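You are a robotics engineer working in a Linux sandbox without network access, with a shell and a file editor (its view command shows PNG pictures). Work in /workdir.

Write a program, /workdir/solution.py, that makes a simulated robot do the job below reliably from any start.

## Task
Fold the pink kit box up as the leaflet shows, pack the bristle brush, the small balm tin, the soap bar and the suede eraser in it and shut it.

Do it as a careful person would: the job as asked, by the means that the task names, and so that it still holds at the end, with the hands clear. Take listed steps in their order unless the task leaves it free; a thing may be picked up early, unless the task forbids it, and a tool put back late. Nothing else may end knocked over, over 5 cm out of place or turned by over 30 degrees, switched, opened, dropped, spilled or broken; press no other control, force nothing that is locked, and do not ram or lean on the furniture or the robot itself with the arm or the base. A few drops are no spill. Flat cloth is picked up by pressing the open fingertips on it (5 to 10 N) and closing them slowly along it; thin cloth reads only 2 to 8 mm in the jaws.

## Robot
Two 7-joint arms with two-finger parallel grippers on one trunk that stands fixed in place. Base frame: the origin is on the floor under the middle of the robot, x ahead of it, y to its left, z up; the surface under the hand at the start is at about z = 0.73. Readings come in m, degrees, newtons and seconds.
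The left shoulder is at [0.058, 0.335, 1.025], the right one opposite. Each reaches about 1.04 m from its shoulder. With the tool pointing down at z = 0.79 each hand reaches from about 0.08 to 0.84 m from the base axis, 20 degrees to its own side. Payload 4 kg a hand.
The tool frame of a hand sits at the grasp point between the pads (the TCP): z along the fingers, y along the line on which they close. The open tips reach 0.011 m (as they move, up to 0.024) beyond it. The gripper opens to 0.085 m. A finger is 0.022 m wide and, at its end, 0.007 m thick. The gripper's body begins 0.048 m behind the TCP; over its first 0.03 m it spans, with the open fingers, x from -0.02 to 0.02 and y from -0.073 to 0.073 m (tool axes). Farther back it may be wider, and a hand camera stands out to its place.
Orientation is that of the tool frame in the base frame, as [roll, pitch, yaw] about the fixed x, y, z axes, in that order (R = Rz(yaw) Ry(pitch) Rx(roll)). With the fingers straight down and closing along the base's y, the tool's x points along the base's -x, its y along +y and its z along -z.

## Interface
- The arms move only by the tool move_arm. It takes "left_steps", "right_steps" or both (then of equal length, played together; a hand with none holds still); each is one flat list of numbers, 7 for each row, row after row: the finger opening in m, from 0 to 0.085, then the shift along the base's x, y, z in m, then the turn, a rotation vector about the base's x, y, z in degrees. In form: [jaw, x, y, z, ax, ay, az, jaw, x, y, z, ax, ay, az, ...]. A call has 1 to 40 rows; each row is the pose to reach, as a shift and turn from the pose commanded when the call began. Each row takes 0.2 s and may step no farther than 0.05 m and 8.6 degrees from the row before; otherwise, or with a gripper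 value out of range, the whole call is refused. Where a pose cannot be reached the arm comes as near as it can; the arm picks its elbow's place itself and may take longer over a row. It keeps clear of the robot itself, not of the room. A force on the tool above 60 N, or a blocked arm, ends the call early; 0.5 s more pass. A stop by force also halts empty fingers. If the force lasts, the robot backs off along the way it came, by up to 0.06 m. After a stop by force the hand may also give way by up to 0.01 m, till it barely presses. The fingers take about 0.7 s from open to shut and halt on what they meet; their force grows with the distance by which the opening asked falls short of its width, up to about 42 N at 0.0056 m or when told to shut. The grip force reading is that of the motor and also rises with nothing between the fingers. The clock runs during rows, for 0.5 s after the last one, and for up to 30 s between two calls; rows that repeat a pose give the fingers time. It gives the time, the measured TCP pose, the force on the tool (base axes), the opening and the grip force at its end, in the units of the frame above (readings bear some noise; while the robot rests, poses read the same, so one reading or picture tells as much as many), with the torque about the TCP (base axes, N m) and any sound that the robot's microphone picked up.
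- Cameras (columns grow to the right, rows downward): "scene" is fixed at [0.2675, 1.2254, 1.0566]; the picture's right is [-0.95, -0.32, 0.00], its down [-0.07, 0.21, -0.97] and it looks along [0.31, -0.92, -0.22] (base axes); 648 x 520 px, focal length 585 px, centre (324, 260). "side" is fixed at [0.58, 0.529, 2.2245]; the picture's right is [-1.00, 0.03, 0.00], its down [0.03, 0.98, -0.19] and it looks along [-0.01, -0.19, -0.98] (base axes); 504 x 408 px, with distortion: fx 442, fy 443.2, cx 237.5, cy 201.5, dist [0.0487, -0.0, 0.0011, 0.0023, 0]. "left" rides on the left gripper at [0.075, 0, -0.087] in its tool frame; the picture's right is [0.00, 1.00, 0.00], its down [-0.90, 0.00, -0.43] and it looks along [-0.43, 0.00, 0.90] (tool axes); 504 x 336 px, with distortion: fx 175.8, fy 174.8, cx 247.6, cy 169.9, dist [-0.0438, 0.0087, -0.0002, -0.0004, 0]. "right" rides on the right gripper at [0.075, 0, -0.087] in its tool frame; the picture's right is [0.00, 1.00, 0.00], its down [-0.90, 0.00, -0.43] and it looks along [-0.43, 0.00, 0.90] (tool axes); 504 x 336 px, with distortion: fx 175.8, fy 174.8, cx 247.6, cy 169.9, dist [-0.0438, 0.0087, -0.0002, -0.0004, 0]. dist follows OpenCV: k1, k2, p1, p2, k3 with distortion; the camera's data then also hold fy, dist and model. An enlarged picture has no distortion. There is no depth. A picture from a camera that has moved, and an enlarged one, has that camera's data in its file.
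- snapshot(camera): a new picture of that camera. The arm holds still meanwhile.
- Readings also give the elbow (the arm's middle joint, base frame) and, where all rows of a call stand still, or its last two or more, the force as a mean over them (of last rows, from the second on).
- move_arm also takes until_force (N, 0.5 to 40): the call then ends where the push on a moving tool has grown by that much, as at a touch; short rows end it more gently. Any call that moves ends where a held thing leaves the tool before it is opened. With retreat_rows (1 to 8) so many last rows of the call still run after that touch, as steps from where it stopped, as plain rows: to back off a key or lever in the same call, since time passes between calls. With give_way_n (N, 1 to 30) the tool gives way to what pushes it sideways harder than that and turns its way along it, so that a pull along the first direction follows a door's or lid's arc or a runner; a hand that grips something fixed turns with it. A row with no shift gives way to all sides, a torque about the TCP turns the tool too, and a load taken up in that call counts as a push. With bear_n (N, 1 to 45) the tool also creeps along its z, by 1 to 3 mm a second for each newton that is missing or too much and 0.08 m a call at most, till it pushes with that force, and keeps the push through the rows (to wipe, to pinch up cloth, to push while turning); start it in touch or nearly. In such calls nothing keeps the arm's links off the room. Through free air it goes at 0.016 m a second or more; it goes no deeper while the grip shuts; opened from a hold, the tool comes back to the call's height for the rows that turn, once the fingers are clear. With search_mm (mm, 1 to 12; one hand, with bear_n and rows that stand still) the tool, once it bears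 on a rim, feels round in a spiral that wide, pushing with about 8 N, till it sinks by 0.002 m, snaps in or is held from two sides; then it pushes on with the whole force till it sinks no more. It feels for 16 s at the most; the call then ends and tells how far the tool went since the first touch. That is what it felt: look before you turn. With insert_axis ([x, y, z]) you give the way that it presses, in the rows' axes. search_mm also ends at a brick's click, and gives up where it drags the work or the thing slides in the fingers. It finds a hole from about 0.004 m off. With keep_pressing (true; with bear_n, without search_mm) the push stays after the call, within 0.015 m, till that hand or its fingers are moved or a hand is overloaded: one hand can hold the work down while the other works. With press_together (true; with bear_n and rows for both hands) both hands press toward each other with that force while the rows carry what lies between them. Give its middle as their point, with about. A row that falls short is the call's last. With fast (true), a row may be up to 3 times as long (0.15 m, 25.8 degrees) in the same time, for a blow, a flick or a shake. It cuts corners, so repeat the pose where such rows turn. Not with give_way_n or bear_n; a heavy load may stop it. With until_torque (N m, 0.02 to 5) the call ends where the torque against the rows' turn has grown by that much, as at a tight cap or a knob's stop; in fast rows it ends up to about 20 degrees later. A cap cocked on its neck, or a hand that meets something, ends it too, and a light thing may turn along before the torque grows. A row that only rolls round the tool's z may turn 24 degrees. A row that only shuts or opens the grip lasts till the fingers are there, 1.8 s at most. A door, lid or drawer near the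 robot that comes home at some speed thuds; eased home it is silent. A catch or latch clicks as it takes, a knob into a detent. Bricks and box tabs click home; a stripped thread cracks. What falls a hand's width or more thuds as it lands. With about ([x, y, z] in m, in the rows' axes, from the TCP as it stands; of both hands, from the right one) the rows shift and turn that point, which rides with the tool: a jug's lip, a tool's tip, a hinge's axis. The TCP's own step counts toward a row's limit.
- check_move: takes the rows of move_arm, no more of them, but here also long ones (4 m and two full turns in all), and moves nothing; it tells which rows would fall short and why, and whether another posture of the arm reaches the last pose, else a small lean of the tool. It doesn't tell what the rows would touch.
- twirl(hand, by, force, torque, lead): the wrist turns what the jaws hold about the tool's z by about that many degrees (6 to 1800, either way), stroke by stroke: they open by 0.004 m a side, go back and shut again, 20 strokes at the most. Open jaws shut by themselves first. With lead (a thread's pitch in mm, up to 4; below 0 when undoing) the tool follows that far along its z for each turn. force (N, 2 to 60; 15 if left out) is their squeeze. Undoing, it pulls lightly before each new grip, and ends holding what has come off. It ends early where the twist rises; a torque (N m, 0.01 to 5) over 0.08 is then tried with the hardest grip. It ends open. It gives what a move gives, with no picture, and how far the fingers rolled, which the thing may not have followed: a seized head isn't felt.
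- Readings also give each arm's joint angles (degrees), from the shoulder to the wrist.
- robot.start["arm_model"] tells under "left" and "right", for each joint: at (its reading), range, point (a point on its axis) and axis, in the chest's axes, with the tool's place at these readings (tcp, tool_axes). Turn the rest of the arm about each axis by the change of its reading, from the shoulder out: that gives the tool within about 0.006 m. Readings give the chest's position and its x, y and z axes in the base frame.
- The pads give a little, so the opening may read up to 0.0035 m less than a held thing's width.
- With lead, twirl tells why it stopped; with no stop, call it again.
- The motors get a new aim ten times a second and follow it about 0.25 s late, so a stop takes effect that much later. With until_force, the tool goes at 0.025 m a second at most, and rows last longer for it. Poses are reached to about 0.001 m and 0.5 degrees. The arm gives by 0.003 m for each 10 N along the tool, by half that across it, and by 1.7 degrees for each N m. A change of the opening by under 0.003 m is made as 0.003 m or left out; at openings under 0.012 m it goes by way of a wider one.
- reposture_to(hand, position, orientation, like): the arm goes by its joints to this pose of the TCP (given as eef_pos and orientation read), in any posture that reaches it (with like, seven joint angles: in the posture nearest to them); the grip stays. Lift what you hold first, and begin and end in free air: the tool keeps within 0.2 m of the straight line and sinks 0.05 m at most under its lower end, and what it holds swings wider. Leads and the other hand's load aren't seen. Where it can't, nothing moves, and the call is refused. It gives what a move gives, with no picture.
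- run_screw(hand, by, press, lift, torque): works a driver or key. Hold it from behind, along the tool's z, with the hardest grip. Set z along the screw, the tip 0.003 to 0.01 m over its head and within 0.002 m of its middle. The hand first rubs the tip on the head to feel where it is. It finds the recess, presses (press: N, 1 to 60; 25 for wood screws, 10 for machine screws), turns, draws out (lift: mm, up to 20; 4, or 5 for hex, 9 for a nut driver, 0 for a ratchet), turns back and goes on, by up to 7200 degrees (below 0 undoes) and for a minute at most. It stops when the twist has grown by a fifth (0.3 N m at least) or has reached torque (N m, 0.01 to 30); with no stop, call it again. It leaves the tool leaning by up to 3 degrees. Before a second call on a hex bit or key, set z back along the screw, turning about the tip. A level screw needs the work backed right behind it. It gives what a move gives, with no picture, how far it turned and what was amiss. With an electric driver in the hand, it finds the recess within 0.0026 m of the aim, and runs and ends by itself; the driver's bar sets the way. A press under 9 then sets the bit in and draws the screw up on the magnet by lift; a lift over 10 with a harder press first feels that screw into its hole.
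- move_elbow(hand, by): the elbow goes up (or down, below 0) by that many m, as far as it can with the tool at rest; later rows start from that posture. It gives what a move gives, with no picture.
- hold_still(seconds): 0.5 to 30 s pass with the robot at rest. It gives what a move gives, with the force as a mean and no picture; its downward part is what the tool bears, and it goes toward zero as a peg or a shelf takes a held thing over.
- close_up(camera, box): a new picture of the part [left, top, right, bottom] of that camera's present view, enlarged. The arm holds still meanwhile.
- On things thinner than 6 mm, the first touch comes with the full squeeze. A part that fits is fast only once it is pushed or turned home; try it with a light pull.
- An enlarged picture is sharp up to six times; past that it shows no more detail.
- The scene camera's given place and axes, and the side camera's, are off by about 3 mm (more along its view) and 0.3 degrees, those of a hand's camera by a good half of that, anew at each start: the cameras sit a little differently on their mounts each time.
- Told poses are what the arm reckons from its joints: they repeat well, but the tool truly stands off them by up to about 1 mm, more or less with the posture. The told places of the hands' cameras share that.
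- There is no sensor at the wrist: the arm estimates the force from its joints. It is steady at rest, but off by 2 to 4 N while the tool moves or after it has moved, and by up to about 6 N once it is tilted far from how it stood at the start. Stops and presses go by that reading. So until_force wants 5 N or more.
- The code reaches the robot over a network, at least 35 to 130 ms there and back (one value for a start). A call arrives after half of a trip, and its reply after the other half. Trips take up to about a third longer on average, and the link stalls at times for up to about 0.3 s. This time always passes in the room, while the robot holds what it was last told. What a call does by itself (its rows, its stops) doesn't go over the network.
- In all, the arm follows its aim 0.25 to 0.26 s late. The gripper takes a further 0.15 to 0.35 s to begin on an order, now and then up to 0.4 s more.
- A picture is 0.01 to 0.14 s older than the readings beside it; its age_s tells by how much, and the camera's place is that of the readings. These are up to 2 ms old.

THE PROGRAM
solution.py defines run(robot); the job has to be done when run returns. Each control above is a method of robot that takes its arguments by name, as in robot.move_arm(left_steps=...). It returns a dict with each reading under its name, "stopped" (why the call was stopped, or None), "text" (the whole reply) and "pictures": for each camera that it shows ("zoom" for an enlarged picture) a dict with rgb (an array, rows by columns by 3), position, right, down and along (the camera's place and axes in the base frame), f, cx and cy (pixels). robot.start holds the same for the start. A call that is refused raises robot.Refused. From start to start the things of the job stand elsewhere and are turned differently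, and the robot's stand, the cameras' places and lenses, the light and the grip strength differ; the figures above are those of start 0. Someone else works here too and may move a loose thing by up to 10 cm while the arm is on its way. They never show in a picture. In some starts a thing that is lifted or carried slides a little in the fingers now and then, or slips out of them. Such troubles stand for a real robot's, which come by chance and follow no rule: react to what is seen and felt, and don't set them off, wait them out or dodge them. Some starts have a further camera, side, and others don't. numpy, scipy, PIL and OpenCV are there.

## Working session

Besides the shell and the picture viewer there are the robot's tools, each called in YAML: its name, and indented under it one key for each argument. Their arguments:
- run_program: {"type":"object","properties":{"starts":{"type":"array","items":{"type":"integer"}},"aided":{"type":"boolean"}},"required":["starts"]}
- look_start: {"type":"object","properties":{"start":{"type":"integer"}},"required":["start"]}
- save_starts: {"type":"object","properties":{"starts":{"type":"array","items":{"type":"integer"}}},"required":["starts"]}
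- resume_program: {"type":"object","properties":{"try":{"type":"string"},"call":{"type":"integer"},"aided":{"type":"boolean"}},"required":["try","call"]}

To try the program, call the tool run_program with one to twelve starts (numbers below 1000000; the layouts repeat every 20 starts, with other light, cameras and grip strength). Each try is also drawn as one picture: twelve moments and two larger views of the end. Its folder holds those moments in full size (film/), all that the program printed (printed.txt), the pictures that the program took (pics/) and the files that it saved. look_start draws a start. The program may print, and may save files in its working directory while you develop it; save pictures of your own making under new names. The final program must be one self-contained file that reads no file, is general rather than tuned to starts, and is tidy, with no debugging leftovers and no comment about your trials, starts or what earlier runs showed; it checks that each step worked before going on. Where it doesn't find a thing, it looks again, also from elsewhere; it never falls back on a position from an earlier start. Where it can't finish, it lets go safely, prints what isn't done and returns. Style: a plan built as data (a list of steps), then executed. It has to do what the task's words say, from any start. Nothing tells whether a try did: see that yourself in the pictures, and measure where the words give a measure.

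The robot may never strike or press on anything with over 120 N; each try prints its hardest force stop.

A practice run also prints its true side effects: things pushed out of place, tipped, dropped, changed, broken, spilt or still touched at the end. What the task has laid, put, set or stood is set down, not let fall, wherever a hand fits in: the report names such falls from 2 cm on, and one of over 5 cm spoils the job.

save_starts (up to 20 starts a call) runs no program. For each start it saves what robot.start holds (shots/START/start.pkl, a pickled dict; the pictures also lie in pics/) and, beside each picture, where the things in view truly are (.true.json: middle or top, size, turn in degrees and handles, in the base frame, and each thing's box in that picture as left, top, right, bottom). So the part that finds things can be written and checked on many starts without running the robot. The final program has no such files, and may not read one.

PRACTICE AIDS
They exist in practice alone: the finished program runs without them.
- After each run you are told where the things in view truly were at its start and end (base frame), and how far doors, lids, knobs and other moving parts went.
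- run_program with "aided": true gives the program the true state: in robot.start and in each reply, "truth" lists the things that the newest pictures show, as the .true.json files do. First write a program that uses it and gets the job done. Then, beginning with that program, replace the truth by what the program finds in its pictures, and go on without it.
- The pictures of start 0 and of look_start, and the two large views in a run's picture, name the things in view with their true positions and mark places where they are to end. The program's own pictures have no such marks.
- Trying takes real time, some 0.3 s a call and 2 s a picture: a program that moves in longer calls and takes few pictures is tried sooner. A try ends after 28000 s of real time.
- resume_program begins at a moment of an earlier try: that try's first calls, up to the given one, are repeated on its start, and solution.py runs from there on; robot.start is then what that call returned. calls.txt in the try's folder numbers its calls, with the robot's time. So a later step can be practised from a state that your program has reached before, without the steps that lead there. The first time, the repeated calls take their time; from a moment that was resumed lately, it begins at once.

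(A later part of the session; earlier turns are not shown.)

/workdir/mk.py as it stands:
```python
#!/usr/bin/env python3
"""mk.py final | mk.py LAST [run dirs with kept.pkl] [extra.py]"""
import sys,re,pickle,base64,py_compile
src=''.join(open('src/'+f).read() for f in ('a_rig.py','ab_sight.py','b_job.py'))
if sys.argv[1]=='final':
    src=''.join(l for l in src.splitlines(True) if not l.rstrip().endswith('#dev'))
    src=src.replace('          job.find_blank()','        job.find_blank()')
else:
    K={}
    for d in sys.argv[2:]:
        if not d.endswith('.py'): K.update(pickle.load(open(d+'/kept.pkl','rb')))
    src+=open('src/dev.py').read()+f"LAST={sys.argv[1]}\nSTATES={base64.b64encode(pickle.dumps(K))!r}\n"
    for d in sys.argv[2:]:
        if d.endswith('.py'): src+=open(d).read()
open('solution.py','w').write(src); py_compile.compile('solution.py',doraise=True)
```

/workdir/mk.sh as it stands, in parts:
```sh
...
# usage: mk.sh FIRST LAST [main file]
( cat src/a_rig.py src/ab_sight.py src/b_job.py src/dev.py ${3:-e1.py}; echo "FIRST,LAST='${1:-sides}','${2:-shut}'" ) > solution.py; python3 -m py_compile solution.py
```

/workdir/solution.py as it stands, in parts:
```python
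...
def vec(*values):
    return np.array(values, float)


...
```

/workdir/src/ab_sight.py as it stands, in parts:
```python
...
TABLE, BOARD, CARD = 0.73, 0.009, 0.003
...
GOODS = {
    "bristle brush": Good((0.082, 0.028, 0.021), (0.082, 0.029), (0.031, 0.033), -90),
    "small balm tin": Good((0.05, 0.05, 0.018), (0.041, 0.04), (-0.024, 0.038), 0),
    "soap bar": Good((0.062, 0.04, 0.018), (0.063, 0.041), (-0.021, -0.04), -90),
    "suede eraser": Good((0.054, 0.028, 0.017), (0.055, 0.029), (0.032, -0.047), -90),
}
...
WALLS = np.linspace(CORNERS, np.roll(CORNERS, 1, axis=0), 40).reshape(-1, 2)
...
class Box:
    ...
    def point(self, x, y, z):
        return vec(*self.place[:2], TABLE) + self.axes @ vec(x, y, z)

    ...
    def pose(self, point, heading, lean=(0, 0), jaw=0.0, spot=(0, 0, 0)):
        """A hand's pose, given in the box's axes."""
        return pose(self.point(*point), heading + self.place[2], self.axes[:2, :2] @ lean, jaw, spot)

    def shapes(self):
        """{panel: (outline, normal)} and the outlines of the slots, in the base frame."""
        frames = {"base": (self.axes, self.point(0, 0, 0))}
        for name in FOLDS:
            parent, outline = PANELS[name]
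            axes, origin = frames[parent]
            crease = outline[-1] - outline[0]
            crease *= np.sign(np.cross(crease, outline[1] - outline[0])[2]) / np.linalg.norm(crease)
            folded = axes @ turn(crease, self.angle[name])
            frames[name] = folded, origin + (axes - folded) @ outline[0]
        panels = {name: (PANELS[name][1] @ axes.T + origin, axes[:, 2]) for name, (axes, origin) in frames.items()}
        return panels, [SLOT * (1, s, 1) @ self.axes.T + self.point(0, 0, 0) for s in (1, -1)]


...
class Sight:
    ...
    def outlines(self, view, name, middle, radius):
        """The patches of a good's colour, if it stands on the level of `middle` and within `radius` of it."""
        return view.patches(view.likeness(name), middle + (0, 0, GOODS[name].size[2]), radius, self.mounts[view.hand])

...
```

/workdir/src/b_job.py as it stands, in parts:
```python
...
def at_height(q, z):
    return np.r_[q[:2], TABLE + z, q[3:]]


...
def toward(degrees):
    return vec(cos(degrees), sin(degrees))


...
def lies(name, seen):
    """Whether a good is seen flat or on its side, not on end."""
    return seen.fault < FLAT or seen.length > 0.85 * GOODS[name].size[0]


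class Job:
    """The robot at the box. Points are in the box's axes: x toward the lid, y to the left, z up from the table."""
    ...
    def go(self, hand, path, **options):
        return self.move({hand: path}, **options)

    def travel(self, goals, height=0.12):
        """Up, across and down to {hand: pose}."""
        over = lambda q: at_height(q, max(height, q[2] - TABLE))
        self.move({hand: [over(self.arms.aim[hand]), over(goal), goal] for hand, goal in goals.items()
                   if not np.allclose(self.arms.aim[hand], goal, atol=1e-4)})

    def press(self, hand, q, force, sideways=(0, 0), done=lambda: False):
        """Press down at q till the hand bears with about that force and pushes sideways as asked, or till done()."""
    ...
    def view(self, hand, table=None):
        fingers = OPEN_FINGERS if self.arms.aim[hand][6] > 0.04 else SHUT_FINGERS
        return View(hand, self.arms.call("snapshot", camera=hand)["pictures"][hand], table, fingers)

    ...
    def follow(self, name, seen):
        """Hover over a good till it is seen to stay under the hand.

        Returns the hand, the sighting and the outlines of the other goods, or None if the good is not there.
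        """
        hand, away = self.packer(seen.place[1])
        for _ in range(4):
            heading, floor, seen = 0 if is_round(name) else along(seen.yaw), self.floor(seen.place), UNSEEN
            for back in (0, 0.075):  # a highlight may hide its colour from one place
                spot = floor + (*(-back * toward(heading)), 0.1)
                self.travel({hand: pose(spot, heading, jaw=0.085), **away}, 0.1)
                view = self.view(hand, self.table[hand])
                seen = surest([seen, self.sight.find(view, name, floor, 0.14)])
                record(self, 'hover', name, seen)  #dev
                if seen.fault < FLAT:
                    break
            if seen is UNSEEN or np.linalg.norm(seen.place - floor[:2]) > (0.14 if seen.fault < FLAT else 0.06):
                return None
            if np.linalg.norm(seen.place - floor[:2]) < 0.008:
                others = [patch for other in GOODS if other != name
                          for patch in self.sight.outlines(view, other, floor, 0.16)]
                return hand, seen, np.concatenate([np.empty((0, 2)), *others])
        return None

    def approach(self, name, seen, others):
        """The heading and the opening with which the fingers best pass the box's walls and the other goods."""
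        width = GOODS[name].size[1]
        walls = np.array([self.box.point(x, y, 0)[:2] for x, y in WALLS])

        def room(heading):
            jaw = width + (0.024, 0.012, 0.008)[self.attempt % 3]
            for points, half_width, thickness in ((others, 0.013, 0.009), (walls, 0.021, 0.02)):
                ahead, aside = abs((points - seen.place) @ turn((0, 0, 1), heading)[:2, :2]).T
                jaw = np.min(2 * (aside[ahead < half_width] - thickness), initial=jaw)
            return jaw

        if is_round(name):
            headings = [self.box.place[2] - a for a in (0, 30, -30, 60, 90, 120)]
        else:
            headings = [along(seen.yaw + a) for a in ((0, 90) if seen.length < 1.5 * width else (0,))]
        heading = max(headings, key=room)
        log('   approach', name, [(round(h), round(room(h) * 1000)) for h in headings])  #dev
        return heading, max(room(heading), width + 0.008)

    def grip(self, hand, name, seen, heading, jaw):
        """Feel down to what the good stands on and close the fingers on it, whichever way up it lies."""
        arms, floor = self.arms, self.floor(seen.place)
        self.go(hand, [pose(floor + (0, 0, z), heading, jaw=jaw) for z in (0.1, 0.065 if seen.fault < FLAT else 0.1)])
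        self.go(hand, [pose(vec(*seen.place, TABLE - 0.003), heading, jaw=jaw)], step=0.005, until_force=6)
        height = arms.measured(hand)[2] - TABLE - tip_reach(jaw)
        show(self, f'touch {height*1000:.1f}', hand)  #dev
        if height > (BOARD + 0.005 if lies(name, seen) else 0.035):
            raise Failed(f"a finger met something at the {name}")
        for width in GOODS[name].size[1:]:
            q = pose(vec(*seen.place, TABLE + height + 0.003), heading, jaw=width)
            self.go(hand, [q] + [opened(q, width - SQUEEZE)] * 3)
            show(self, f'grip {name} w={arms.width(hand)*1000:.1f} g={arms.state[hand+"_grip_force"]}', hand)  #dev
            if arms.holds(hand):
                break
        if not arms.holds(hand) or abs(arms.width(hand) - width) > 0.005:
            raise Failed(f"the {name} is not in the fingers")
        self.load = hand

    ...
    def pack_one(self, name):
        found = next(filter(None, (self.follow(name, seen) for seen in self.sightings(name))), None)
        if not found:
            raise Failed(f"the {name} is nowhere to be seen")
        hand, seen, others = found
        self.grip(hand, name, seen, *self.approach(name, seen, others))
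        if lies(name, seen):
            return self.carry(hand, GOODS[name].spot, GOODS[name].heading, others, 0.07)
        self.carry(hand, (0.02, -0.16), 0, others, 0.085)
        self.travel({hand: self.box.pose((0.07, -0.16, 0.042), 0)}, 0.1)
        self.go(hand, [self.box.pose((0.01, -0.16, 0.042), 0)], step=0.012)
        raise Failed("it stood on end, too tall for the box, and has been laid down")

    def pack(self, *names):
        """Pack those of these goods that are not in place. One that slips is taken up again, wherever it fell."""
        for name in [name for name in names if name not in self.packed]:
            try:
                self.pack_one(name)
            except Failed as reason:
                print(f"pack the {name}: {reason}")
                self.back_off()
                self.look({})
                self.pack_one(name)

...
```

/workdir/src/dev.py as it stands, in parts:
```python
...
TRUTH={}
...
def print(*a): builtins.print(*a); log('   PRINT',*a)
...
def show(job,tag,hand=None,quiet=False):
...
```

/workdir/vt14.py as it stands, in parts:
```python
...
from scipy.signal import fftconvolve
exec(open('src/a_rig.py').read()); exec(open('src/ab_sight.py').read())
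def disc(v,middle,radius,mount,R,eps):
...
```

View /workdir/runs/085_start215/film.png

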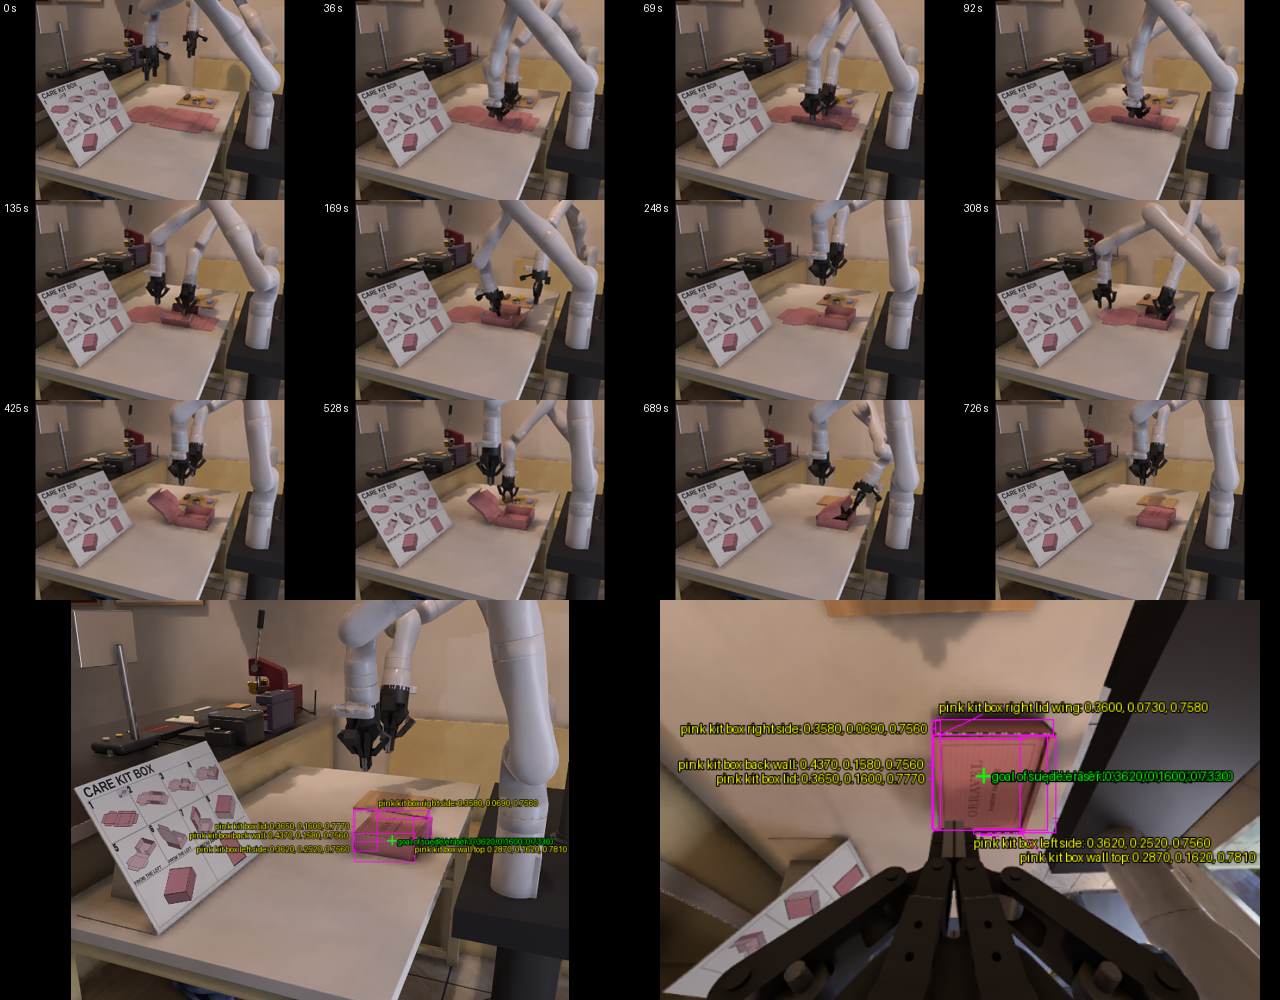

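```bash
cd /workdir && ls runs/085_start215/pics | grep right.png | tail -32 | tr '\n' ' '; cat mont.py; python3 - <<'E'
from PIL import Image
fs=['272','274','286','288','299','301','311','313','325']
import os
d='runs/085_start215/pics/'
al=sorted(f for f in os.listdir(d) if f.endswith('right.png') and 270<int(f[:3])<360)
print(al)
sel=[f for f in al if f[:3] in ('274','288','301','313','327','340')]
ims=[Image.open(d+f).crop((100,40,404,260)).resize((608,440),Image.LANCZOS) for f in sel]
W=Image.new('RGB',(608*2,440*((len(ims)+1)//2)))
for i,im in enumerate(ims): W.paste(im,((i%2)*608,(i//2)*440))
W.save('m215.png'); print(sel)
E
```

```text
295_right.png 297_right.png 299_right.png 301_right.png 309_right.png 311_right.png 313_right.png 321_right.png 323_right.png 325_right.png 327_right.png 334_right.png 336_right.png 338_right.png 348_right.png 350_right.png 352_right.png 354_right.png 364_right.png 366_right.png 368_right.png 370_right.png 372_right.png 382_right.png 384_right.png 386_right.png 388_right.png 398_right.png 400_right.png 421_right.png 441_right.png 449_right.png import sys,cv2,numpy as np
def mont(files,out,cols=3,w=None,scale=1):
    ims=[cv2.imread(f) for f in files]
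    ims=[cv2.resize(i,None,fx=scale,fy=scale,interpolation=cv2.INTER_CUBIC if scale>1 else cv2.INTER_AREA) for i in ims]
    H=max(i.shape[0] for i in ims);W=max(i.shape[1] for i in ims)
    rows=(len(ims)+cols-1)//cols
    M=np.zeros((rows*H,cols*W,3),np.uint8)
    for k,i in enumerate(ims):
        cv2.putText(i,files[k].split('/')[-1],(3,15),0,0.5,(0,255,255),1)
        M[k//cols*H:k//cols*H+i.shape[0],k%cols*W:k%cols*W+i.shape[1]]=i
    cv2.imwrite(out,M)
if __name__=='__main__':
    mont(sys.argv[4:],sys.argv[1],int(sys.argv[2]),scale=float(sys.argv[3]))
['272_right.png', '274_right.png', '283_right.png', '286_right.png', '288_right.png', '295_right.png', '297_right.png', '299_right.png', '301_right.png', '309_right.png', '311_right.png', '313_right.png', '321_right.png', '323_right.png', '325_right.png', '327_right.png', '334_right.png', '336_right.png', '338_right.png', '348_right.png', '350_right.png', '352_right.png', '354_right.png']
['274_right.png', '288_right.png', '301_right.png', '313_right.png', '327_right.png']
```

```bash
cd /workdir && python3 - <<'E'
from PIL import Image
d='runs/085_start215/pics/'
sel=['274','288','301','313','327','338']
ims=[Image.open(d+f+'_right.png').crop((120,70,384,250)).resize((528,360),Image.LANCZOS) for f in sel]
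W=Image.new('RGB',(528*3,360*2))
for i,im in enumerate(ims): W.paste(im,((i%3)*528,(i//3)*360))
W.save('m215.png')
E
```

```text
(no output)
```

View /workdir/m215.png

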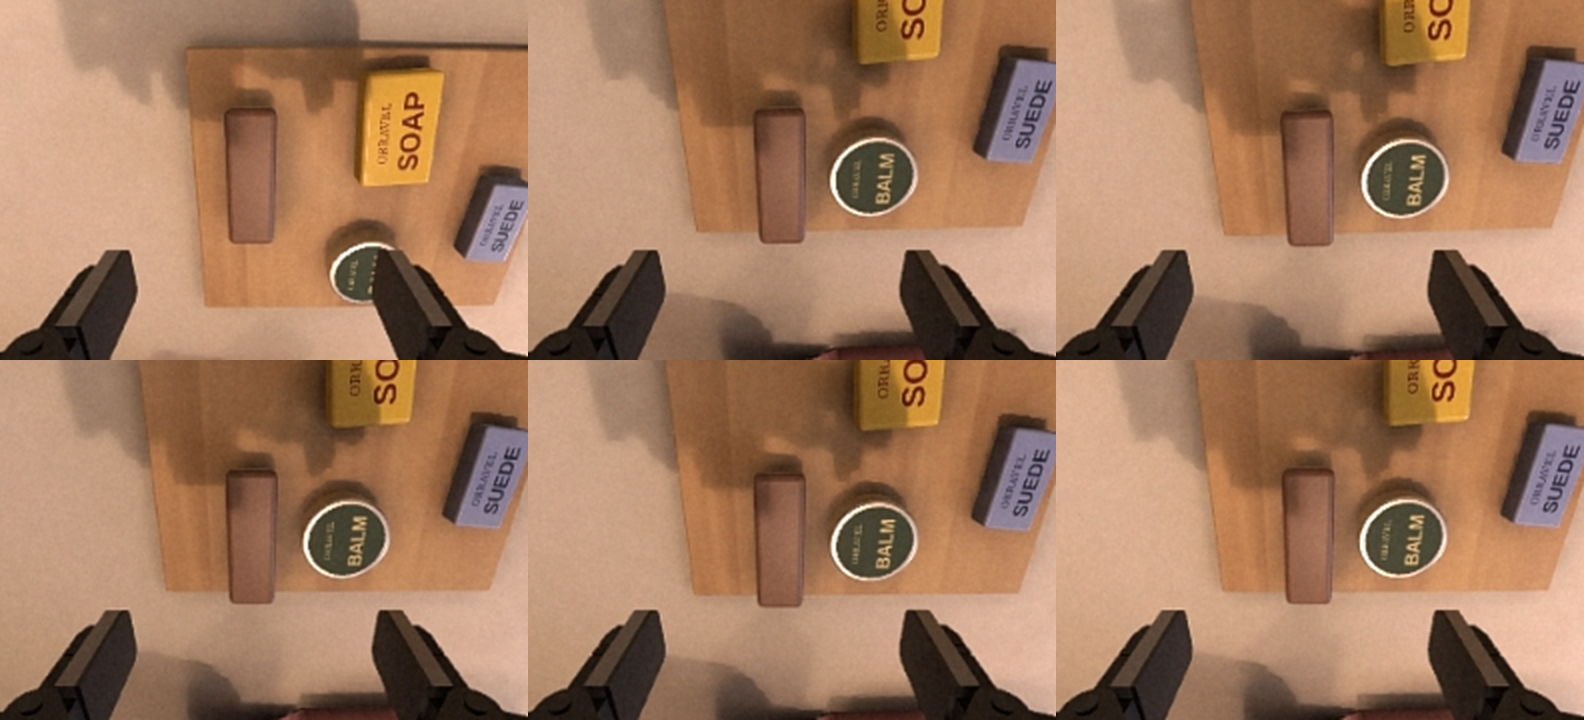

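```bash
cd /workdir && grep -h "approach" runs/*/log.txt | grep -v NOTE | sed 's/^ *//' | awk '{print}' | python3 -c "
import sys,re,collections
C=collections.defaultdict(list)
for l in sys.stdin:
    m=re.match(r'approach (.*?) (\[.*)',l)
    if m: C[m.group(1)].append(max(r for h,r in eval(m.group(2))))
for k,v in C.items(): print(k,len(v),sorted(collections.Counter(v).items()))
"; grep -l -E "not in the fingers|met something" runs/*/printed.txt | while read f; do echo $f $(grep -E "not in the fingers|met something" $f | sed 's/pack the //; s/: .*fingers/ NF/; s/: a finger.*/ MET/' | tr '\n' ','); done; cat x_drop.py
```

```text
bristle brush 45 [(-26, 1), (-25, 1), (32, 1), (36, 2), (42, 1), (52, 39)]
small balm tin 42 [(74, 42)]
soap bar 38 [(-18, 1), (6, 1), (64, 36)]
suede eraser 41 [(38, 1), (52, 40)]
runs/061_start105/printed.txt packing the bristle brush NF,
runs/074_start126/printed.txt packing the suede eraser MET,packing the suede eraser MET,packing the suede eraser MET,packing the suede eraser MET,packing the suede eraser MET,packing the suede eraser MET,packing the suede eraser MET,
runs/074_start131/printed.txt packing the soap bar NF,packing the soap bar NF,packing the soap bar NF,packing the soap bar NF,packing the soap bar NF,packing the soap bar NF,packing the soap bar NF,
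runs/074_start134/printed.txt packing the suede eraser MET,packing the suede eraser MET,
runs/074_start137/printed.txt packing the bristle brush MET,
runs/076_start131/printed.txt bristle brush MET,bristle brush NF,bristle brush NF,bristle brush NF,
runs/076_start132/printed.txt suede eraser NF,
runs/076_start137/printed.txt small balm tin NF,
runs/077_start205/printed.txt small balm tin NF,
runs/081_start143/printed.txt suede eraser NF,
runs/081_start148/printed.txt small balm tin NF,
runs/081_start149/printed.txt small balm tin NF,
runs/082_start153/printed.txt soap bar MET,
runs/084_start151/printed.txt suede eraser NF,
runs/085_start212/printed.txt soap bar NF,
runs/085_start215/printed.txt bristle brush NF,bristle brush MET,bristle brush MET,bristle brush MET,bristle brush MET,
import random
_go=Job.go; DROP=dict(rng=None,seen=set())
_pack_one=Job.pack_one
def pack_one(self,name):
    DROP['name']=name; return _pack_one(self,name)
Job.pack_one=pack_one
def go(self,hand,path,**o):
    if DROP['rng'] is None: DROP['rng']=random.Random(int(self.arms.state['time']*1000+self.arms.state['left_eef_pos'][0]*1e5))
    R=DROP['rng']
    if self.load and o.get('step')==0.045 and DROP['name'] not in DROP['seen']:
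        DROP['seen'].add(DROP['name'])
        if R.random()<0.55:
            rows=self.arms.rows({hand:path},0.005); k=int(len(rows)*R.uniform(0.25,1))
            _go(self,hand,[r[hand] for r in rows[:k]][::-1][::4][::-1],step=.03)
            q=opened(self.arms.aim[hand],self.arms.aim[hand][6]+0.012); self.load=None; _go(self,hand,[q,q,q])
            self.arms.call('snapshot',camera=hand)
            t=TRUTH[DROP['name']]
            log('   DROP',DROP['name'],'at',self.box.local(*q[:2])*1000,'lands',self.box.local(*t['centre'][:2])*1000,t['centre'][2],t['yaw'],t.get('tilt'))
            self.load=hand
            raise Failed('injected drop')
    return _go(self,hand,path,**o)
Job.go=go
```

```bash
cd /workdir && for f in $(grep -l -E "approach.*(-2[56]|-18|, 6\)|, 32\)|, 36\)|, 38\))" runs/*/log.txt); do echo "== $f"; grep -E "DROP|approach|PRINT|touch|grip " $f | sed 's/sL=.*|/|/; s/^ *//' | cut -c1-150 | tail -22; done | head -120
```

```text
== runs/076_start131/log.txt
[385] touch -0.1: beL?=93 beR=87 top=86 bw=32 wL?=46 wR=46 flap?=92 box 473,136,15 |r z-0 e0,0,0 F2,1,1
[386] grip bristle brush w=27.9 g=18.0: beL?=93 beR=87 top=86 bw=32 wL?=46 wR=46 flap?=92 box 473,136,15 |r z3 e0,0,-0 F1,1,0
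approach small balm tin [(15, 74), (-15, 74), (45, 74), (-45, 74), (-75, 74), (-105, 74)]
[398] touch 8.8: beL?=93 beR=87 top=86 bw=32 wL=46 wR?=46 flap?=92 box 473,136,15 |r z9 e0,0,0 F0,1,3
[399] grip small balm tin w=49.9 g=18.1: beL?=93 beR=87 top=86 bw=32 wL=46 wR?=46 flap?=92 box 473,136,15 |r z11 e0,-1,-0 F2,0,2
DROP small balm tin at [ -24. -180.] lands [ -22.  -168.2] 0.744 -92.0 13
PRINT pack the small balm tin: injected drop
approach small balm tin [(15, 74), (-15, 74), (45, 74), (-45, 74), (-75, 74), (-105, 74)]
[415] touch 8.4: beL?=93 beR=87 top=86 bw=32 wL?=46 wR=46 flap?=92 box 473,136,15 |r z9 e0,0,0 F-0,1,2
[416] grip small balm tin w=49.9 g=17.8: beL?=93 beR=87 top=86 bw=32 wL?=46 wR=46 flap?=92 box 473,136,15 |r z11 e0,-1,-0 F1,2,0
approach soap bar [(-87, 64)]
[430] touch 8.6: beL=93 beR=87 top=86 bw?=32 wL=46 wR?=46 flap?=92 box 473,136,15 |r z9 e0,0,0 F1,1,2
[431] grip soap bar w=40.0 g=17.2: beL=93 beR=87 top=86 bw?=32 wL=46 wR?=46 flap?=92 box 473,136,15 |r z11 e-1,0,-0 F1,1,2
approach suede eraser [(-95, 52)]
[445] touch 8.8: beL=93 beR=87 top=86 bw?=32 wL=46 wR?=46 flap?=92 box 472,136,15 |r z9 e0,0,0 F0,1,2
[446] grip suede eraser w=27.9 g=17.6: beL=93 beR=87 top=86 bw?=32 wL=46 wR?=46 flap?=92 box 472,136,15 |r z12 e0,1,-0 F0,1,1
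DROP suede eraser at [  17.2 -160. ] lands [  18.  -158.4] 0.738 -75.0 0
PRINT pack the suede eraser: injected drop
approach suede eraser [(-75, 52)]
[462] touch -0.4: beL?=93 beR=87 top=86 bw=32 wL?=46 wR=46 flap?=92 box 472,136,15 |r z-0 e0,0,0 F1,1,2
[463] grip suede eraser w=27.9 g=18.4: beL?=93 beR=87 top=86 bw=32 wL?=46 wR=46 flap?=92 box 472,136,15 |r z3 e0,-0,0 F2,1,0
PRINT The box is folded, packed and shut.
== runs/076_start132/log.txt
[207] touch 8.8: beL=93 beR=93 top?=81 bw?=34 lid?=2 wL=46 wR=46 flap=90 box 419,126,6 |r z9 e0,0,0 F1,-3,2
[208] grip bristle brush w=28.1 g=17.6: beL=93 beR=93 top?=81 bw?=34 lid?=2 wL=46 wR=46 flap=90 box 419,126,6 |r z12 e0,0,0 F0,-1,-0
approach small balm tin [(5, 74), (-25, 74), (35, 74), (-55, 74), (-85, 74), (-115, 74)]
[220] touch 11.5: beL?=93 beR=93 top=81 bw=34 lid?=2 wL=46 wR=46 flap?=90 box 419,126,6 |r z9 e0,0,0 F-2,-2,3
[221] grip small balm tin w=49.9 g=17.1: beL?=93 beR=93 top=81 bw=34 lid?=2 wL=46 wR=46 flap?=90 box 419,126,6 |r z12 e-0,-1,-2 F1,-3,3
approach soap bar [(-87, 64)]
[233] touch 8.8: beL=93 beR=93 top?=81 bw?=34 lid?=2 wL=46 wR=46 flap=90 box 419,126,6 |r z9 e0,0,0 F1,-2,2
[234] grip soap bar w=40.1 g=17.7: beL=93 beR=93 top?=81 bw?=34 lid?=2 wL=46 wR=46 flap=90 box 419,126,6 |r z11 e0,-0,-0 F1,-3,0
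DROP soap bar at [  23.5 -200. ] lands [  23.6 -197. ] 0.744 -83.0 8
PRINT pack the soap bar: injected drop
approach soap bar [(-83, 64)]
[254] touch -0.1: beL?=93 beR=93 top=81 bw=34 lid=2 wL?=46 wR=46 flap?=90 box 419,126,6 |r z-0 e0,0,0 F1,-2,2
[255] grip soap bar w=40.1 g=15.5: beL?=93 beR=93 top=81 bw=34 lid=2 wL?=46 wR=46 flap?=90 box 419,126,6 |r z3 e-1,1,1 F1,-1,-1
approach suede eraser [(-95, 52)]
[267] touch 8.9: beL?=93 beR=93 top=81 bw?=34 lid?=2 wL=46 wR=46 flap?=90 box 416,125,5 |r z9 e0,0,0 F2,0,3
[268] grip suede eraser w=23.3 g=0.0: beL?=93 beR=93 top=81 bw?=34 lid?=2 wL=46 wR=46 flap?=90 box 416,125,5 |r z12 e0,0,0 F0,-2,0
[269] grip suede eraser w=12.0 g=0.0: beL?=93 beR=93 top=81 bw?=34 lid?=2 wL=46 wR=46 flap?=90 box 416,125,5 |r z11 e0,0,-1 F0,-2,0
PRINT pack the suede eraser: the suede eraser is not in the fingers
approach suede eraser [(-100, 52)]
[280] touch 8.7: beL=93 beR=93 top?=81 bw?=34 lid?=2 wL=46 wR=46 flap=90 box 416,125,5 |r z9 e0,0,0 F0,-2,2
[281] grip suede eraser w=28.1 g=16.2: beL=93 beR=93 top?=81 bw?=34 lid?=2 wL=46 wR=46 flap=90 box 416,125,5 |r z12 e-0,0,0 F1,-2,-2
PRINT The box is folded, packed and shut.
== runs/076_start136/log.txt
approach bristle brush [(-89, 52)]
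[235] touch -0.4: beL?=94 beR=94 top=85 bw=35 wL?=46 wR=46 flap?=92 box 451,159,1 |r z-0 e0,0,0 F0,-1,-0
[236] grip bristle brush w=27.9 g=21.5: beL?=94 beR=94 top=85 bw=35 wL?=46 wR=46 flap?=92 box 451,159,1 |r z3 e-0,0,0 F-1,0,0
approach small balm tin [(1, 74), (-29, 74), (31, 74), (-59, 74), (-89, 74), (-119, 74)]
[248] touch 8.6: beL?=94 beR=94 top=85 bw=35 wL=46 wR=46 flap?=92 box 451,159,1 |r z9 e0,0,0 F2,1,2
[249] grip small balm tin w=50.0 g=22.2: beL?=94 beR=94 top=85 bw=35 wL=46 wR=46 flap?=92 box 451,159,1 |r z11 e-0,-1,-0 F-0,1,-1
approach soap bar [(-86, 64)]
[263] touch 8.5: beL=94 beR=94 top?=85 bw?=35 wL=46 wR=46 flap?=92 box 451,159,1 |r z9 e0,0,0 F2,-1,-0
[264] grip soap bar w=39.9 g=25.7: beL=94 beR=94 top?=85 bw?=35 wL=46 wR=46 flap?=92 box 451,159,1 |r z12 e-0,-1,0 F1,-0,-0
approach suede eraser [(-95, 52)]
[276] touch 8.7: beL=94 beR=94 top=85 bw?=34 wL=46 wR?=46 flap?=92 box 448,158,1 |r z9 e0,0,0 F-1,-0,2
[277] grip suede eraser w=27.9 g=22.4: beL=94 beR=94 top=85 bw?=34 wL=46 wR?=46 flap?=92 box 448,158,1 |r z12 e-0,-0,0 F1,0,1
DROP suede eraser at [  32.  -115.8] lands [  31.3 -116.4] 0.756 -89.0 51
PRINT pack the suede eraser: injected drop
approach suede eraser [(-90, 52)]
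[293] touch -0.4: beL=94 beR=94 top=85 bw=34 wL?=46 wR=46 flap?=92 box 448,159,1 |r z-0 e0,0,0 F1,0,1
[294] grip suede eraser w=27.9 g=22.5: beL=94 beR=94 top=85 bw=34 wL?=46 wR=46 flap?=92 box 448,159,1 |r z3 e0,-0,0 F1,-1,-2
PRINT pack the suede eraser: the suede eraser is not in its place
approach suede eraser [(-90, 38)]
[308] touch 2.5: beL=94 beR=92 top=85 bw=34 wL?=46 wR?=46 flap?=92 box 448,159,1 |r z3 e0,0,0 F2,-1,2
[309] grip suede eraser w=27.9 g=22.5: beL=94 beR=92 top=85 bw=34 wL?=46 wR?=46 flap?=92 box 448,159,1 |r z5 e-0,-0,-0 F0,-0,-1
PRINT The box is folded, packed and shut.
== runs/080_start126/log.txt
approach bristle brush [(-90, 52)]
[130] touch 8.4: beL=93 beR=93 top?=82 bw=28 lid=8 wL=46 wR=46 flap?=91 box 439,53,0 |r z8 e0,0,0 F1,-0,1
[131] grip bristle brush w=28.1 g=18.6: beL=93 beR=93 top?=82 bw=28 lid=8 wL=46 wR=46 flap?=91 box 439,53,0 |r z11 e0,-1,-0 F1,-2,-0
approach small balm tin [(0, 74), (-30, 74), (30, 74), (-60, 74), (-90, 74), (-120, 74)]
[143] touch 8.6: beL?=93 beR=93 top=82 bw=28 lid?=8 wL=46 wR=46 flap?=91 box 439,54,0 |r z9 e0,0,0 F0,-1,2
[144] grip small balm tin w=49.9 g=19.4: beL?=93 beR=93 top=82 bw=28 lid?=8 wL=46 wR=46 flap?=91 box 439,54,0 |r z11 e-1,0,-0 F1,-1,1
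approach soap bar [(-90, 6)]
[156] touch 8.7: beL=93 beR=93 top?=82 bw?=28 lid?=8 wL=46 wR=46 flap=91 box 439,54,0 |r z9 e0,0,0 F1,-1,2
[157] grip soap bar w=40.0 g=17.1: beL=93 beR=93 top?=82 bw?=28 lid?=8 wL=46 wR=46 flap=91 box 439,54,0 |r z12 e1,0,0 F3,-1,3
approach suede eraser [(-96, 52)]
[169] touch 8.5: beL?=93 beR=93 top=82 bw?=28 lid?=8 wL=46 wR=46 flap?=91 box 437,53,-1 |r z9 e0,0,0 F-0,0,2
[170] grip suede eraser w=28.1 g=16.8: beL?=93 beR=93 top=82 bw?=28 lid?=8 wL=46 wR=46 flap?=91 box 437,53,-1 |r z11 e1,0,-1 F0,1,-0
PRINT The box is folded, packed and shut.
== runs/081_start148/log.txt
approach bristle brush [(-90, 52)]
[233] touch 8.6: beL=92 beR=92 top?=82 bw=28 lid?=8 wL=46 wR=46 flap=91 box 440,110,4 |r z9 e0,0,0 F2,0,2
[234] grip bristle brush w=28.1 g=17.1: beL=92 beR=92 top?=82 bw=28 lid=8 wL=46 wR=46 flap?=91 box 440,110,4 |r z12 e-0,1,0 F2,0,-1
approach small balm tin [(4, 74), (-26, 74), (34, 74), (-56, 74), (-86, 74), (-116, 74)]
[246] touch 8.6: beL?=92 beR=92 top=82 bw=28 lid?=8 wL=46 wR=46 flap?=91 box 440,110,4 |r z9 e0,0,0 F1,1,2
[247] grip small balm tin w=45.1 g=0.1: beL?=92 beR=92 top=82 bw=28 lid?=8 wL=46 wR=46 flap?=91 box 440,110,4 |r z11 e0,-0,-0 F1,0,-1
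[248] grip small balm tin w=13.2 g=0.1: beL?=92 beR=92 top=82 bw=28 lid?=8 wL=46 wR=46 flap?=91 box 440,110,4 |r z11 e0,-1,-0 F1,0,-2
PRINT pack the small balm tin: the small balm tin is not in the fingers
approach small balm tin [(4, 74), (-26, 74), (34, 74), (-56, 74), (-86, 74), (-116, 74)]
[259] touch 8.7: beL?=92 beR=92 top=82 bw=28 lid=8 wL=46 wR=46 flap?=91 box 440,110,4 |r z9 e0,0,0 F2,0,1
[260] grip small balm tin w=49.9 g=16.4: beL?=92 beR=92 top=82 bw=28 lid=8 wL=46 wR=46 flap?=91 box 440,110,4 |r z12 e-0,-1,0 F2,0,-2
approach soap bar [(-90, 64)]
[272] touch 9.0: beL=92 beR=92 top?=82 bw?=28 lid=8 wL=46 wR=46 flap=91 box 440,110,4 |r z9 e0,0,0 F2,-0,2
[273] grip soap bar w=40.1 g=20.7: beL=92 beR=92 top?=82 bw?=28 lid=8 wL=46 wR=46 flap=91 box 440,110,4 |r z12 e-0,0,0 F1,-0,0
approach suede eraser [(-95, 52)]
[285] touch 8.7: beL=92 beR=92 top=82 bw?=28 lid?=8 wL=46 wR=46 flap?=91 box 438,109,3 |r z9 e0,0,0 F1,0,0
[286] grip suede eraser w=28.1 g=20.2: beL=92 beR=92 top=82 bw?=28 lid?=8 wL=46 wR=46 flap?=91 box 438,109,3 |r z12 e0,-0,0 F1,-1,-2
PRINT The box is folded, packed and shut.
== runs/082_start160/log.txt
approach bristle brush [(-90, 52)]
[236] touch 9.1: beL=92 beR=92 top?=82 bw=28 lid?=8 wL=47 wR=45 flap?=91 box 446,221,0 |r z9 e0,0,0 F0,-1,2
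[237] grip bristle brush w=27.9 g=20.2: beL=92 beR=92 top?=82 bw=28 lid?=8 wL=47 wR=45 flap?=91 box 446,221,0 |r z12 e0,0,0 F1,-0,4
approach small balm tin [(0, 74), (-30, 74), (30, 74), (-60, 74), (-90, 74), (-120, 74)]
[249] touch 8.9: beL?=92 beR=92 top=82 bw=28 lid?=8 wL=47 wR=45 flap?=91 box 446,221,0 |r z9 e0,0,0 F0,-1,1
[250] grip small balm tin w=50.0 g=20.9: beL?=92 beR=92 top=82 bw=28 lid?=8 wL=47 wR=45 flap?=91 box 446,221,0 |r z11 e-1,-1,-1 F0,0,-0
approach soap bar [(-86, -18)]
[262] touch 9.0: beL=92 beR=92 top?=82 bw?=28 lid?=8 wL=47 wR=45 flap=91 box 445,222,0 |r z9 e0,0,0 F-1,-0,2
[263] grip soap bar w=39.9 g=20.2: beL=92 beR=92 top?=82 bw?=28 lid?=8 wL=47 wR=45 flap=91 box 445,222,0 |r z12 e-0,-0,-0 F0,0,0
approach suede eraser [(-96, 52)]
[275] touch 9.2: beL?=92 beR=92 top=82 bw?=28 lid?=9 wL=47 wR=45 flap?=91 box 443,221,-1 |r z9 e0,0,0 F0,0,2
[276] grip suede eraser w=27.9 g=20.4: beL?=92 beR=92 top=82 bw?=28 lid?=9 wL=47 wR=45 flap?=91 box 443,221,-1 |r z12 e0,-1,0 F0,1,-1
PRINT The box is folded, packed and shut.
```

```bash
cd /workdir && cp -r src v/src_085 && python3 - <<'E'
import re
p='src/b_job.py'; s=open(p).read()
s=s.replace('''                others = [patch for other in GOODS if other != name
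                          for patch in self.sight.outlines(view, other, floor, 0.16)]
''','''                others = [patch + (patch - patch.mean(0)) * (good.size[0] / good.patch[0] - 1)
                          for other, good in GOODS.items() if other != name
                          for patch in self.sight.outlines(view, other, floor, 0.16)]
''')
s=s.replace('''        walls = np.array([self.box.point(x, y, 0)[:2] for x, y in WALLS])

        def room(heading):
            jaw = width + (0.024, 0.012, 0.008)[self.attempt % 3]
            for points, half_width, thickness in ((others, 0.013, 0.009), (walls, 0.021, 0.02)):
''','''
        def room(heading):
            jaw = width + (0.024, 0.012, 0.008)[self.attempt % 3]
            for points, half_width, thickness in ((others, 0.013, 0.009), (self.box.walls(), 0.021, 0.02)):
''')
s=s.replace('''    def grip(self, hand, name, seen, heading, jaw):
        """Feel down to what the good stands on and close the fingers on it, whichever way up it lies."""
        arms, floor = self.arms, self.floor(seen.place)
''','''    def drag_clear(self, hand, name, seen, obstacles):
        """Drag a good by its top, away from what lies too close beside it for a finger."""
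        arms = self.arms
        top = lambda z: pose(self.floor(seen.place) + (0, 0, GOODS[name].size[2] + z), arms.aim[hand][3])
        way = max(0.02 * toward(np.arange(0, 360, 30)).T, key=lambda way: cdist([seen.place + way], obstacles).min())
        self.go(hand, [at_height(arms.aim[hand], 0.1), top(0.06), top(0.06), top(0.03)])
        if self.go(hand, [top(-0.015)], step=0.005, until_force=6):
            self.press(hand, arms.aim[hand], 8)
            show(self, f'drag {way*1000}', hand)  #dev
            self.go(hand, [arms.aim[hand] + np.r_[way, np.zeros(5)]], step=0.004)
            show(self, 'dragged', hand)  #dev

    def grip(self, hand, name, seen, others):
        """Feel down to what the good stands on and close the fingers on it, whichever way up it lies."""
        arms, floor, (heading, jaw) = self.arms, self.floor(seen.place), self.approach(name, seen, others)
''')
s=s.replace('''        if height > (BOARD + 0.005 if lies(name, seen) else 0.035):
            raise''','''        if height > (BOARD + 0.005 if lies(name, seen) else 0.035):
            if lies(name, seen) and jaw < GOODS[name].size[1] + 0.02:
                self.drag_clear(hand, name, seen, np.r_[others, self.box.walls()])
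            raise''')
s=s.replace("self.grip(hand, name, seen, *self.approach(name, seen, others))","self.grip(hand, name, seen, others)")
open(p,'w').write(s)
p='src/ab_sight.py'; s=open(p).read()
s=s.replace('''    def shapes(self):''','''    def walls(self):
        """Points (x, y) all round the inside of the tray's walls."""
        return WALLS @ self.axes[:2, :2].T + self.place[:2]

    def shapes(self):''')
open(p,'w').write(s)
E
cat > x_crowd.py <<'E'
CROWD=dict(done=set())
_pack_one=Job.pack_one
def shove(self,hand,a,b,z,heading):
    P=lambda p,z: pose(vec(*p,TABLE+z),heading)
    self.travel({hand:P(a,z)}); self.go(hand,[P(b,z)],step=0.005); self.go(hand,[P(b+(a-b)*0.15,z),P(b+(a-b)*0.15,0.12)])
def pack_one(self,name):
    if name not in CROWD['done']:
        CROWD['done'].add(name)
        self.travel({'right':self.box.pose((0.06,-0.25,0.15),-90),'left':self.box.pose((0.05,0.25,0.25),90)},0.16); self.view('right')
        c=lambda n: vec(*TRUTH[n]['centre'][:2])
        if name=='bristle brush':
            b=c(name); shove(self,'right',b+(0.035,0),vec(c('soap bar')[0]+0.02+0.028+0.007+0.004,b[1]),0.013,-90)
        if name=='soap bar':
            b=c(name); shove(self,'right',b+(0,-0.055),b+(0,-0.038+0.045),0.013,0)
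            self.view('right'); b=c(name); shove(self,'right',b+(0.04,0),vec(c('suede eraser')[0]+0.014+0.04+0.007+0.005,b[1]),0.013,-90)
        if name=='suede eraser':
            B=lambda x,y: self.box.point(x,y,0)[:2]
            shove(self,'right',B(0.031,-0.025),B(0.031,0.085-0.082-0.007),0.007,self.box.place[2])
            shove(self,'right',B(-0.021,0.002),B(-0.021,0.001),0.03,self.box.place[2])
    return _pack_one(self,name)
Job.pack_one=pack_one
E
for r in 084_start158 084_start155 084_start146; do grep -E "== (fold_flap|pack)" runs/$r/log.txt | cut -c1-70; done; ./mk.py 17 runs/084_start158 runs/084_start155 runs/084_start146 x_crowd.py; python3 -c "
import solution as s
for i,p in enumerate(s.PLAN,1): print(i,p.what)"
```

```text
[233] == fold_flap  t=428 [379.7 163.8  -3.4] m0.98 bw=27/28 lid=9/8 f
[246] == pack bristle brush t=453 [379.6 163.7  -3.4] m0.96  err [ 0.2
[261] == pack small balm tin t=486 [380.2 163.7  -3.4] m0.94  err [ 0.
[278] == pack soap bar t=517 [376.7 163.2  -3.8] m0.90  err [ 0.3 -0.8
[295] == pack suede eraser t=547 [377.  163.5  -3.8] m0.88  err [ 0.4 
[230] == fold_flap  t=429 [358.7 164.2  -2.5] m0.98 bw=27/28 lid=10/9 
[243] == pack bristle brush t=453 [358.9 164.   -2.4] m0.96  err [-0.1
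[258] == pack small balm tin t=486 [358.9 164.3  -2.5] m0.94  err [-0.
[275] == pack soap bar t=518 [355.9 163.9  -2.8] m0.90  err [-0.1 -0.4
[290] == pack suede eraser t=548 [356.  164.1  -2.9] m0.88  err [-0.  
[232] == fold_flap  t=420 [412.3  49.9   0.6] m0.98 bw=27/28 lid=9/8 f
[245] == pack bristle brush t=445 [412.4  49.7   0.7] m0.96  err [-0.6
[260] == pack small balm tin t=477 [412.3  49.8   0.6] m0.94  err [-0.
[277] == pack soap bar t=508 [409.5  49.2   0.2] m0.90  err [-0.5 -0.4
[292] == pack suede eraser t=536 [409.6  49.6   0.2] m0.88  err [-0.4 
1 raise the right side
2 raise the left side
3 fold the right ears in
4 fold the left ears in
5 lift the front wall
6 roll the front wall over the ears and lock it
7 draw the tray near
8 tuck the back ears in
9 lift the lid's far edge
10 raise the back wall
11 fold the lid's right wing
12 fold the lid's left wing
13 fold the lid's flap
14 pack the bristle brush
15 pack the small balm tin
16 pack the soap bar
17 pack the suede eraser
18 lower the lid with its wings inside
19 shut the lid with its flap tucked in
20 press the front wall home
```

```bash
cd /workdir && python3 - <<'E'
s=open('x_crowd.py').read()
a=s.index("        if name=='suede eraser':"); b=s.index("    return _pack_one")
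s=s[:a]+'''        if name=='small balm tin':
            B=lambda x,y: self.box.point(x,y,0)[:2]
            shove(self,'right',B(0.0,0.033),B(0.069-0.028-0.007,0.033),0.007,self.box.place[2]-90)
'''+s[b:]
open('x_crowd.py','w').write(s)
E
./mk.py 17 runs/084_start158 runs/084_start155 runs/084_start146 x_crowd.py; sed -n 230,236p runs/084_start158/calls.txt
```

```text
230 422.6 s move_arm
231 427.6 s move_arm
232 427.6 s snapshot
233 427.8 s snapshot
234 431.0 s move_arm
235 431.1 s snapshot
236 432.8 s move_arm
```

resume_program:
  try: "084_start158"
  call: 233
  aided: true

```text
start 158: the program ran to its end; ended at 644 s after 123 calls; force stops 0; side effects: none; picture: runs/086_start158/film.png
truly, at the start (base frame, m): pink kit box middle [0.456, 0.162, 0.731], turned -94.0 degrees; bristle brush middle [0.505, -0.16, 0.749], turned -90.0 degrees; pink kit box inside top [0.457, 0.162, 0.733], turned -94.0 degrees; small balm tin middle [0.43, -0.095, 0.748], turned -90.0 degrees; soap bar middle [0.425, -0.188, 0.748], turned -86.0 degrees; suede eraser middle [0.352, -0.13, 0.747], turned -95.0 degrees; goods board middle [0.43, -0.14, 0.734], turned -90.0 degrees; pink kit box front wall middle [0.355, 0.169, 0.731], turned to -0.0 degrees (shut 90.0, open 0.0); pink kit box right side middle [0.447, 0.046, 0.731], turned to 0.0 degrees (shut 90.0, open 0.0); pink kit box wall top middle [0.327, 0.171, 0.731], turned to -0.0 degrees (shut 90.0, open 0.0); pink kit box back wall middle [0.557, 0.154, 0.731], turned to -0.0 degrees (shut 90.0, open 0.0); pink kit box right front ear middle [0.345, 0.054, 0.731], turned to -0.0 degrees (shut 90.0, open 0.0); pink kit box left side middle [0.464, 0.278, 0.731], turned to 0.0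 degrees (shut 90.0, open 0.0); pink kit box inner wall middle [0.299, 0.173, 0.731], turned to 0.0 degrees (shut 90.0, open 0.0); pink kit box right back ear middle [0.548, 0.039, 0.731], turned to 0.0 degrees (shut 90.0, open 0.0); pink kit box left front ear middle [0.362, 0.285, 0.731], turned to -0.0 degrees (shut 90.0, open 0.0)
truly, at the end (base frame, m): pink kit box middle [0.286, 0.178, 0.731], turned -98.0 degrees; bristle brush middle [0.35, 0.203, 0.743], turned -96.0 degrees; pink kit box inside top [0.288, 0.178, 0.733], turned -98.0 degrees; small balm tin middle [0.268, 0.218, 0.742], turned -95.0 degrees; soap bar middle [0.422, -0.189, 0.748], turned -84.0 degrees; suede eraser middle [0.352, -0.13, 0.747], turned -95.0 degrees; pink kit box wall top middle [0.213, 0.189, 0.781], turned to 84.3 degrees (shut 90.0, open 0.0); pink kit box inner wall middle [0.217, 0.188, 0.757], turned to 94.9 degrees (shut 90.0, open 0.0); pink kit box front wall middle [0.21, 0.189, 0.756], turned to 89.5 degrees (shut 90.0, open 0.0); pink kit box right front ear middle [0.204, 0.127, 0.757], turned to 89.9 degrees (shut 90.0, open 0.0); pink kit box left front ear middle [0.223, 0.251, 0.757], turned to 89.9 degrees (shut 90.0, open 0.0); pink kit box right side middle [0.272, 0.087, 0.756], turned to 88.8 degrees (shut 90.0, open 0.0); pink kit box left side middle [0.3, 0.269, 0.756], turned to 88.8 degrees (shut 90.0, open 0.0); pink kit box right back ear middle [0.347, 0.103, 0.757], turned to 93.0 degrees (shut 90.0, open 0.0); pink kit box left back ear middle [0.369, 0.231, 0.757], turned to 87.9 degrees (shut 90.0, open 0.0); pink kit box back wall middle [0.386, 0.163, 0.735], turned to 7.5 degrees (shut 90.0, open 0.0)
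truly, parts that move: pink kit box front wall turns from 90 (shut) to 0 (open) degrees: -0 at the start, -0.1 to 90.8 on the way, 89.5 at the end; pink kit box right side turns from 90 (shut) to 0 (open) degrees: 0 at the start, 0 to 137.1 on the way, 88.8 at the end; pink kit box wall top turns from 90 (shut) to 0 (open) degrees: -0 at the start, -0 to 89.4 on the way, 84.3 at the end; pink kit box back wall turns from 90 (shut) to 0 (open) degrees: -0 at the start, -2.9 to 90.6 on the way, 7.5 at the end; pink kit box right front ear turns from 90 (shut) to 0 (open) degrees: -0 at the start, -4.5 to 172 on the way, 89.9 at the end; pink kit box left side turns from 90 (shut) to 0 (open) degrees: 0 at the start, 0 to 136.9 on the way, 88.8 at the end; pink kit box inner wall turns from 90 (shut) to 0 (open) degrees: 0 at the start, 0 to 136.4 on the way, 94.9 at the end; pink kit box right back ear turns from 90 (shut) to 0 (open) degrees: 0 at the start, -4.5 to 172 on the way, 93 at the end
pack the bristle brush: a finger met something at the bristle brush
pack the small balm tin: the bristle brush is not in its place
pack the small balm tin: the bristle brush is not in its place
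pack the small balm tin: the bristle brush is not in its place
pack the small balm tin: the bristle brush is not in its place
Stopped: the bristle brush is not in its place. Not done: pack the small balm tin; pack the soap bar; pack the suede eraser; lower the lid with its wings inside; shut the lid with its flap tucked in; press the front wall home.
```

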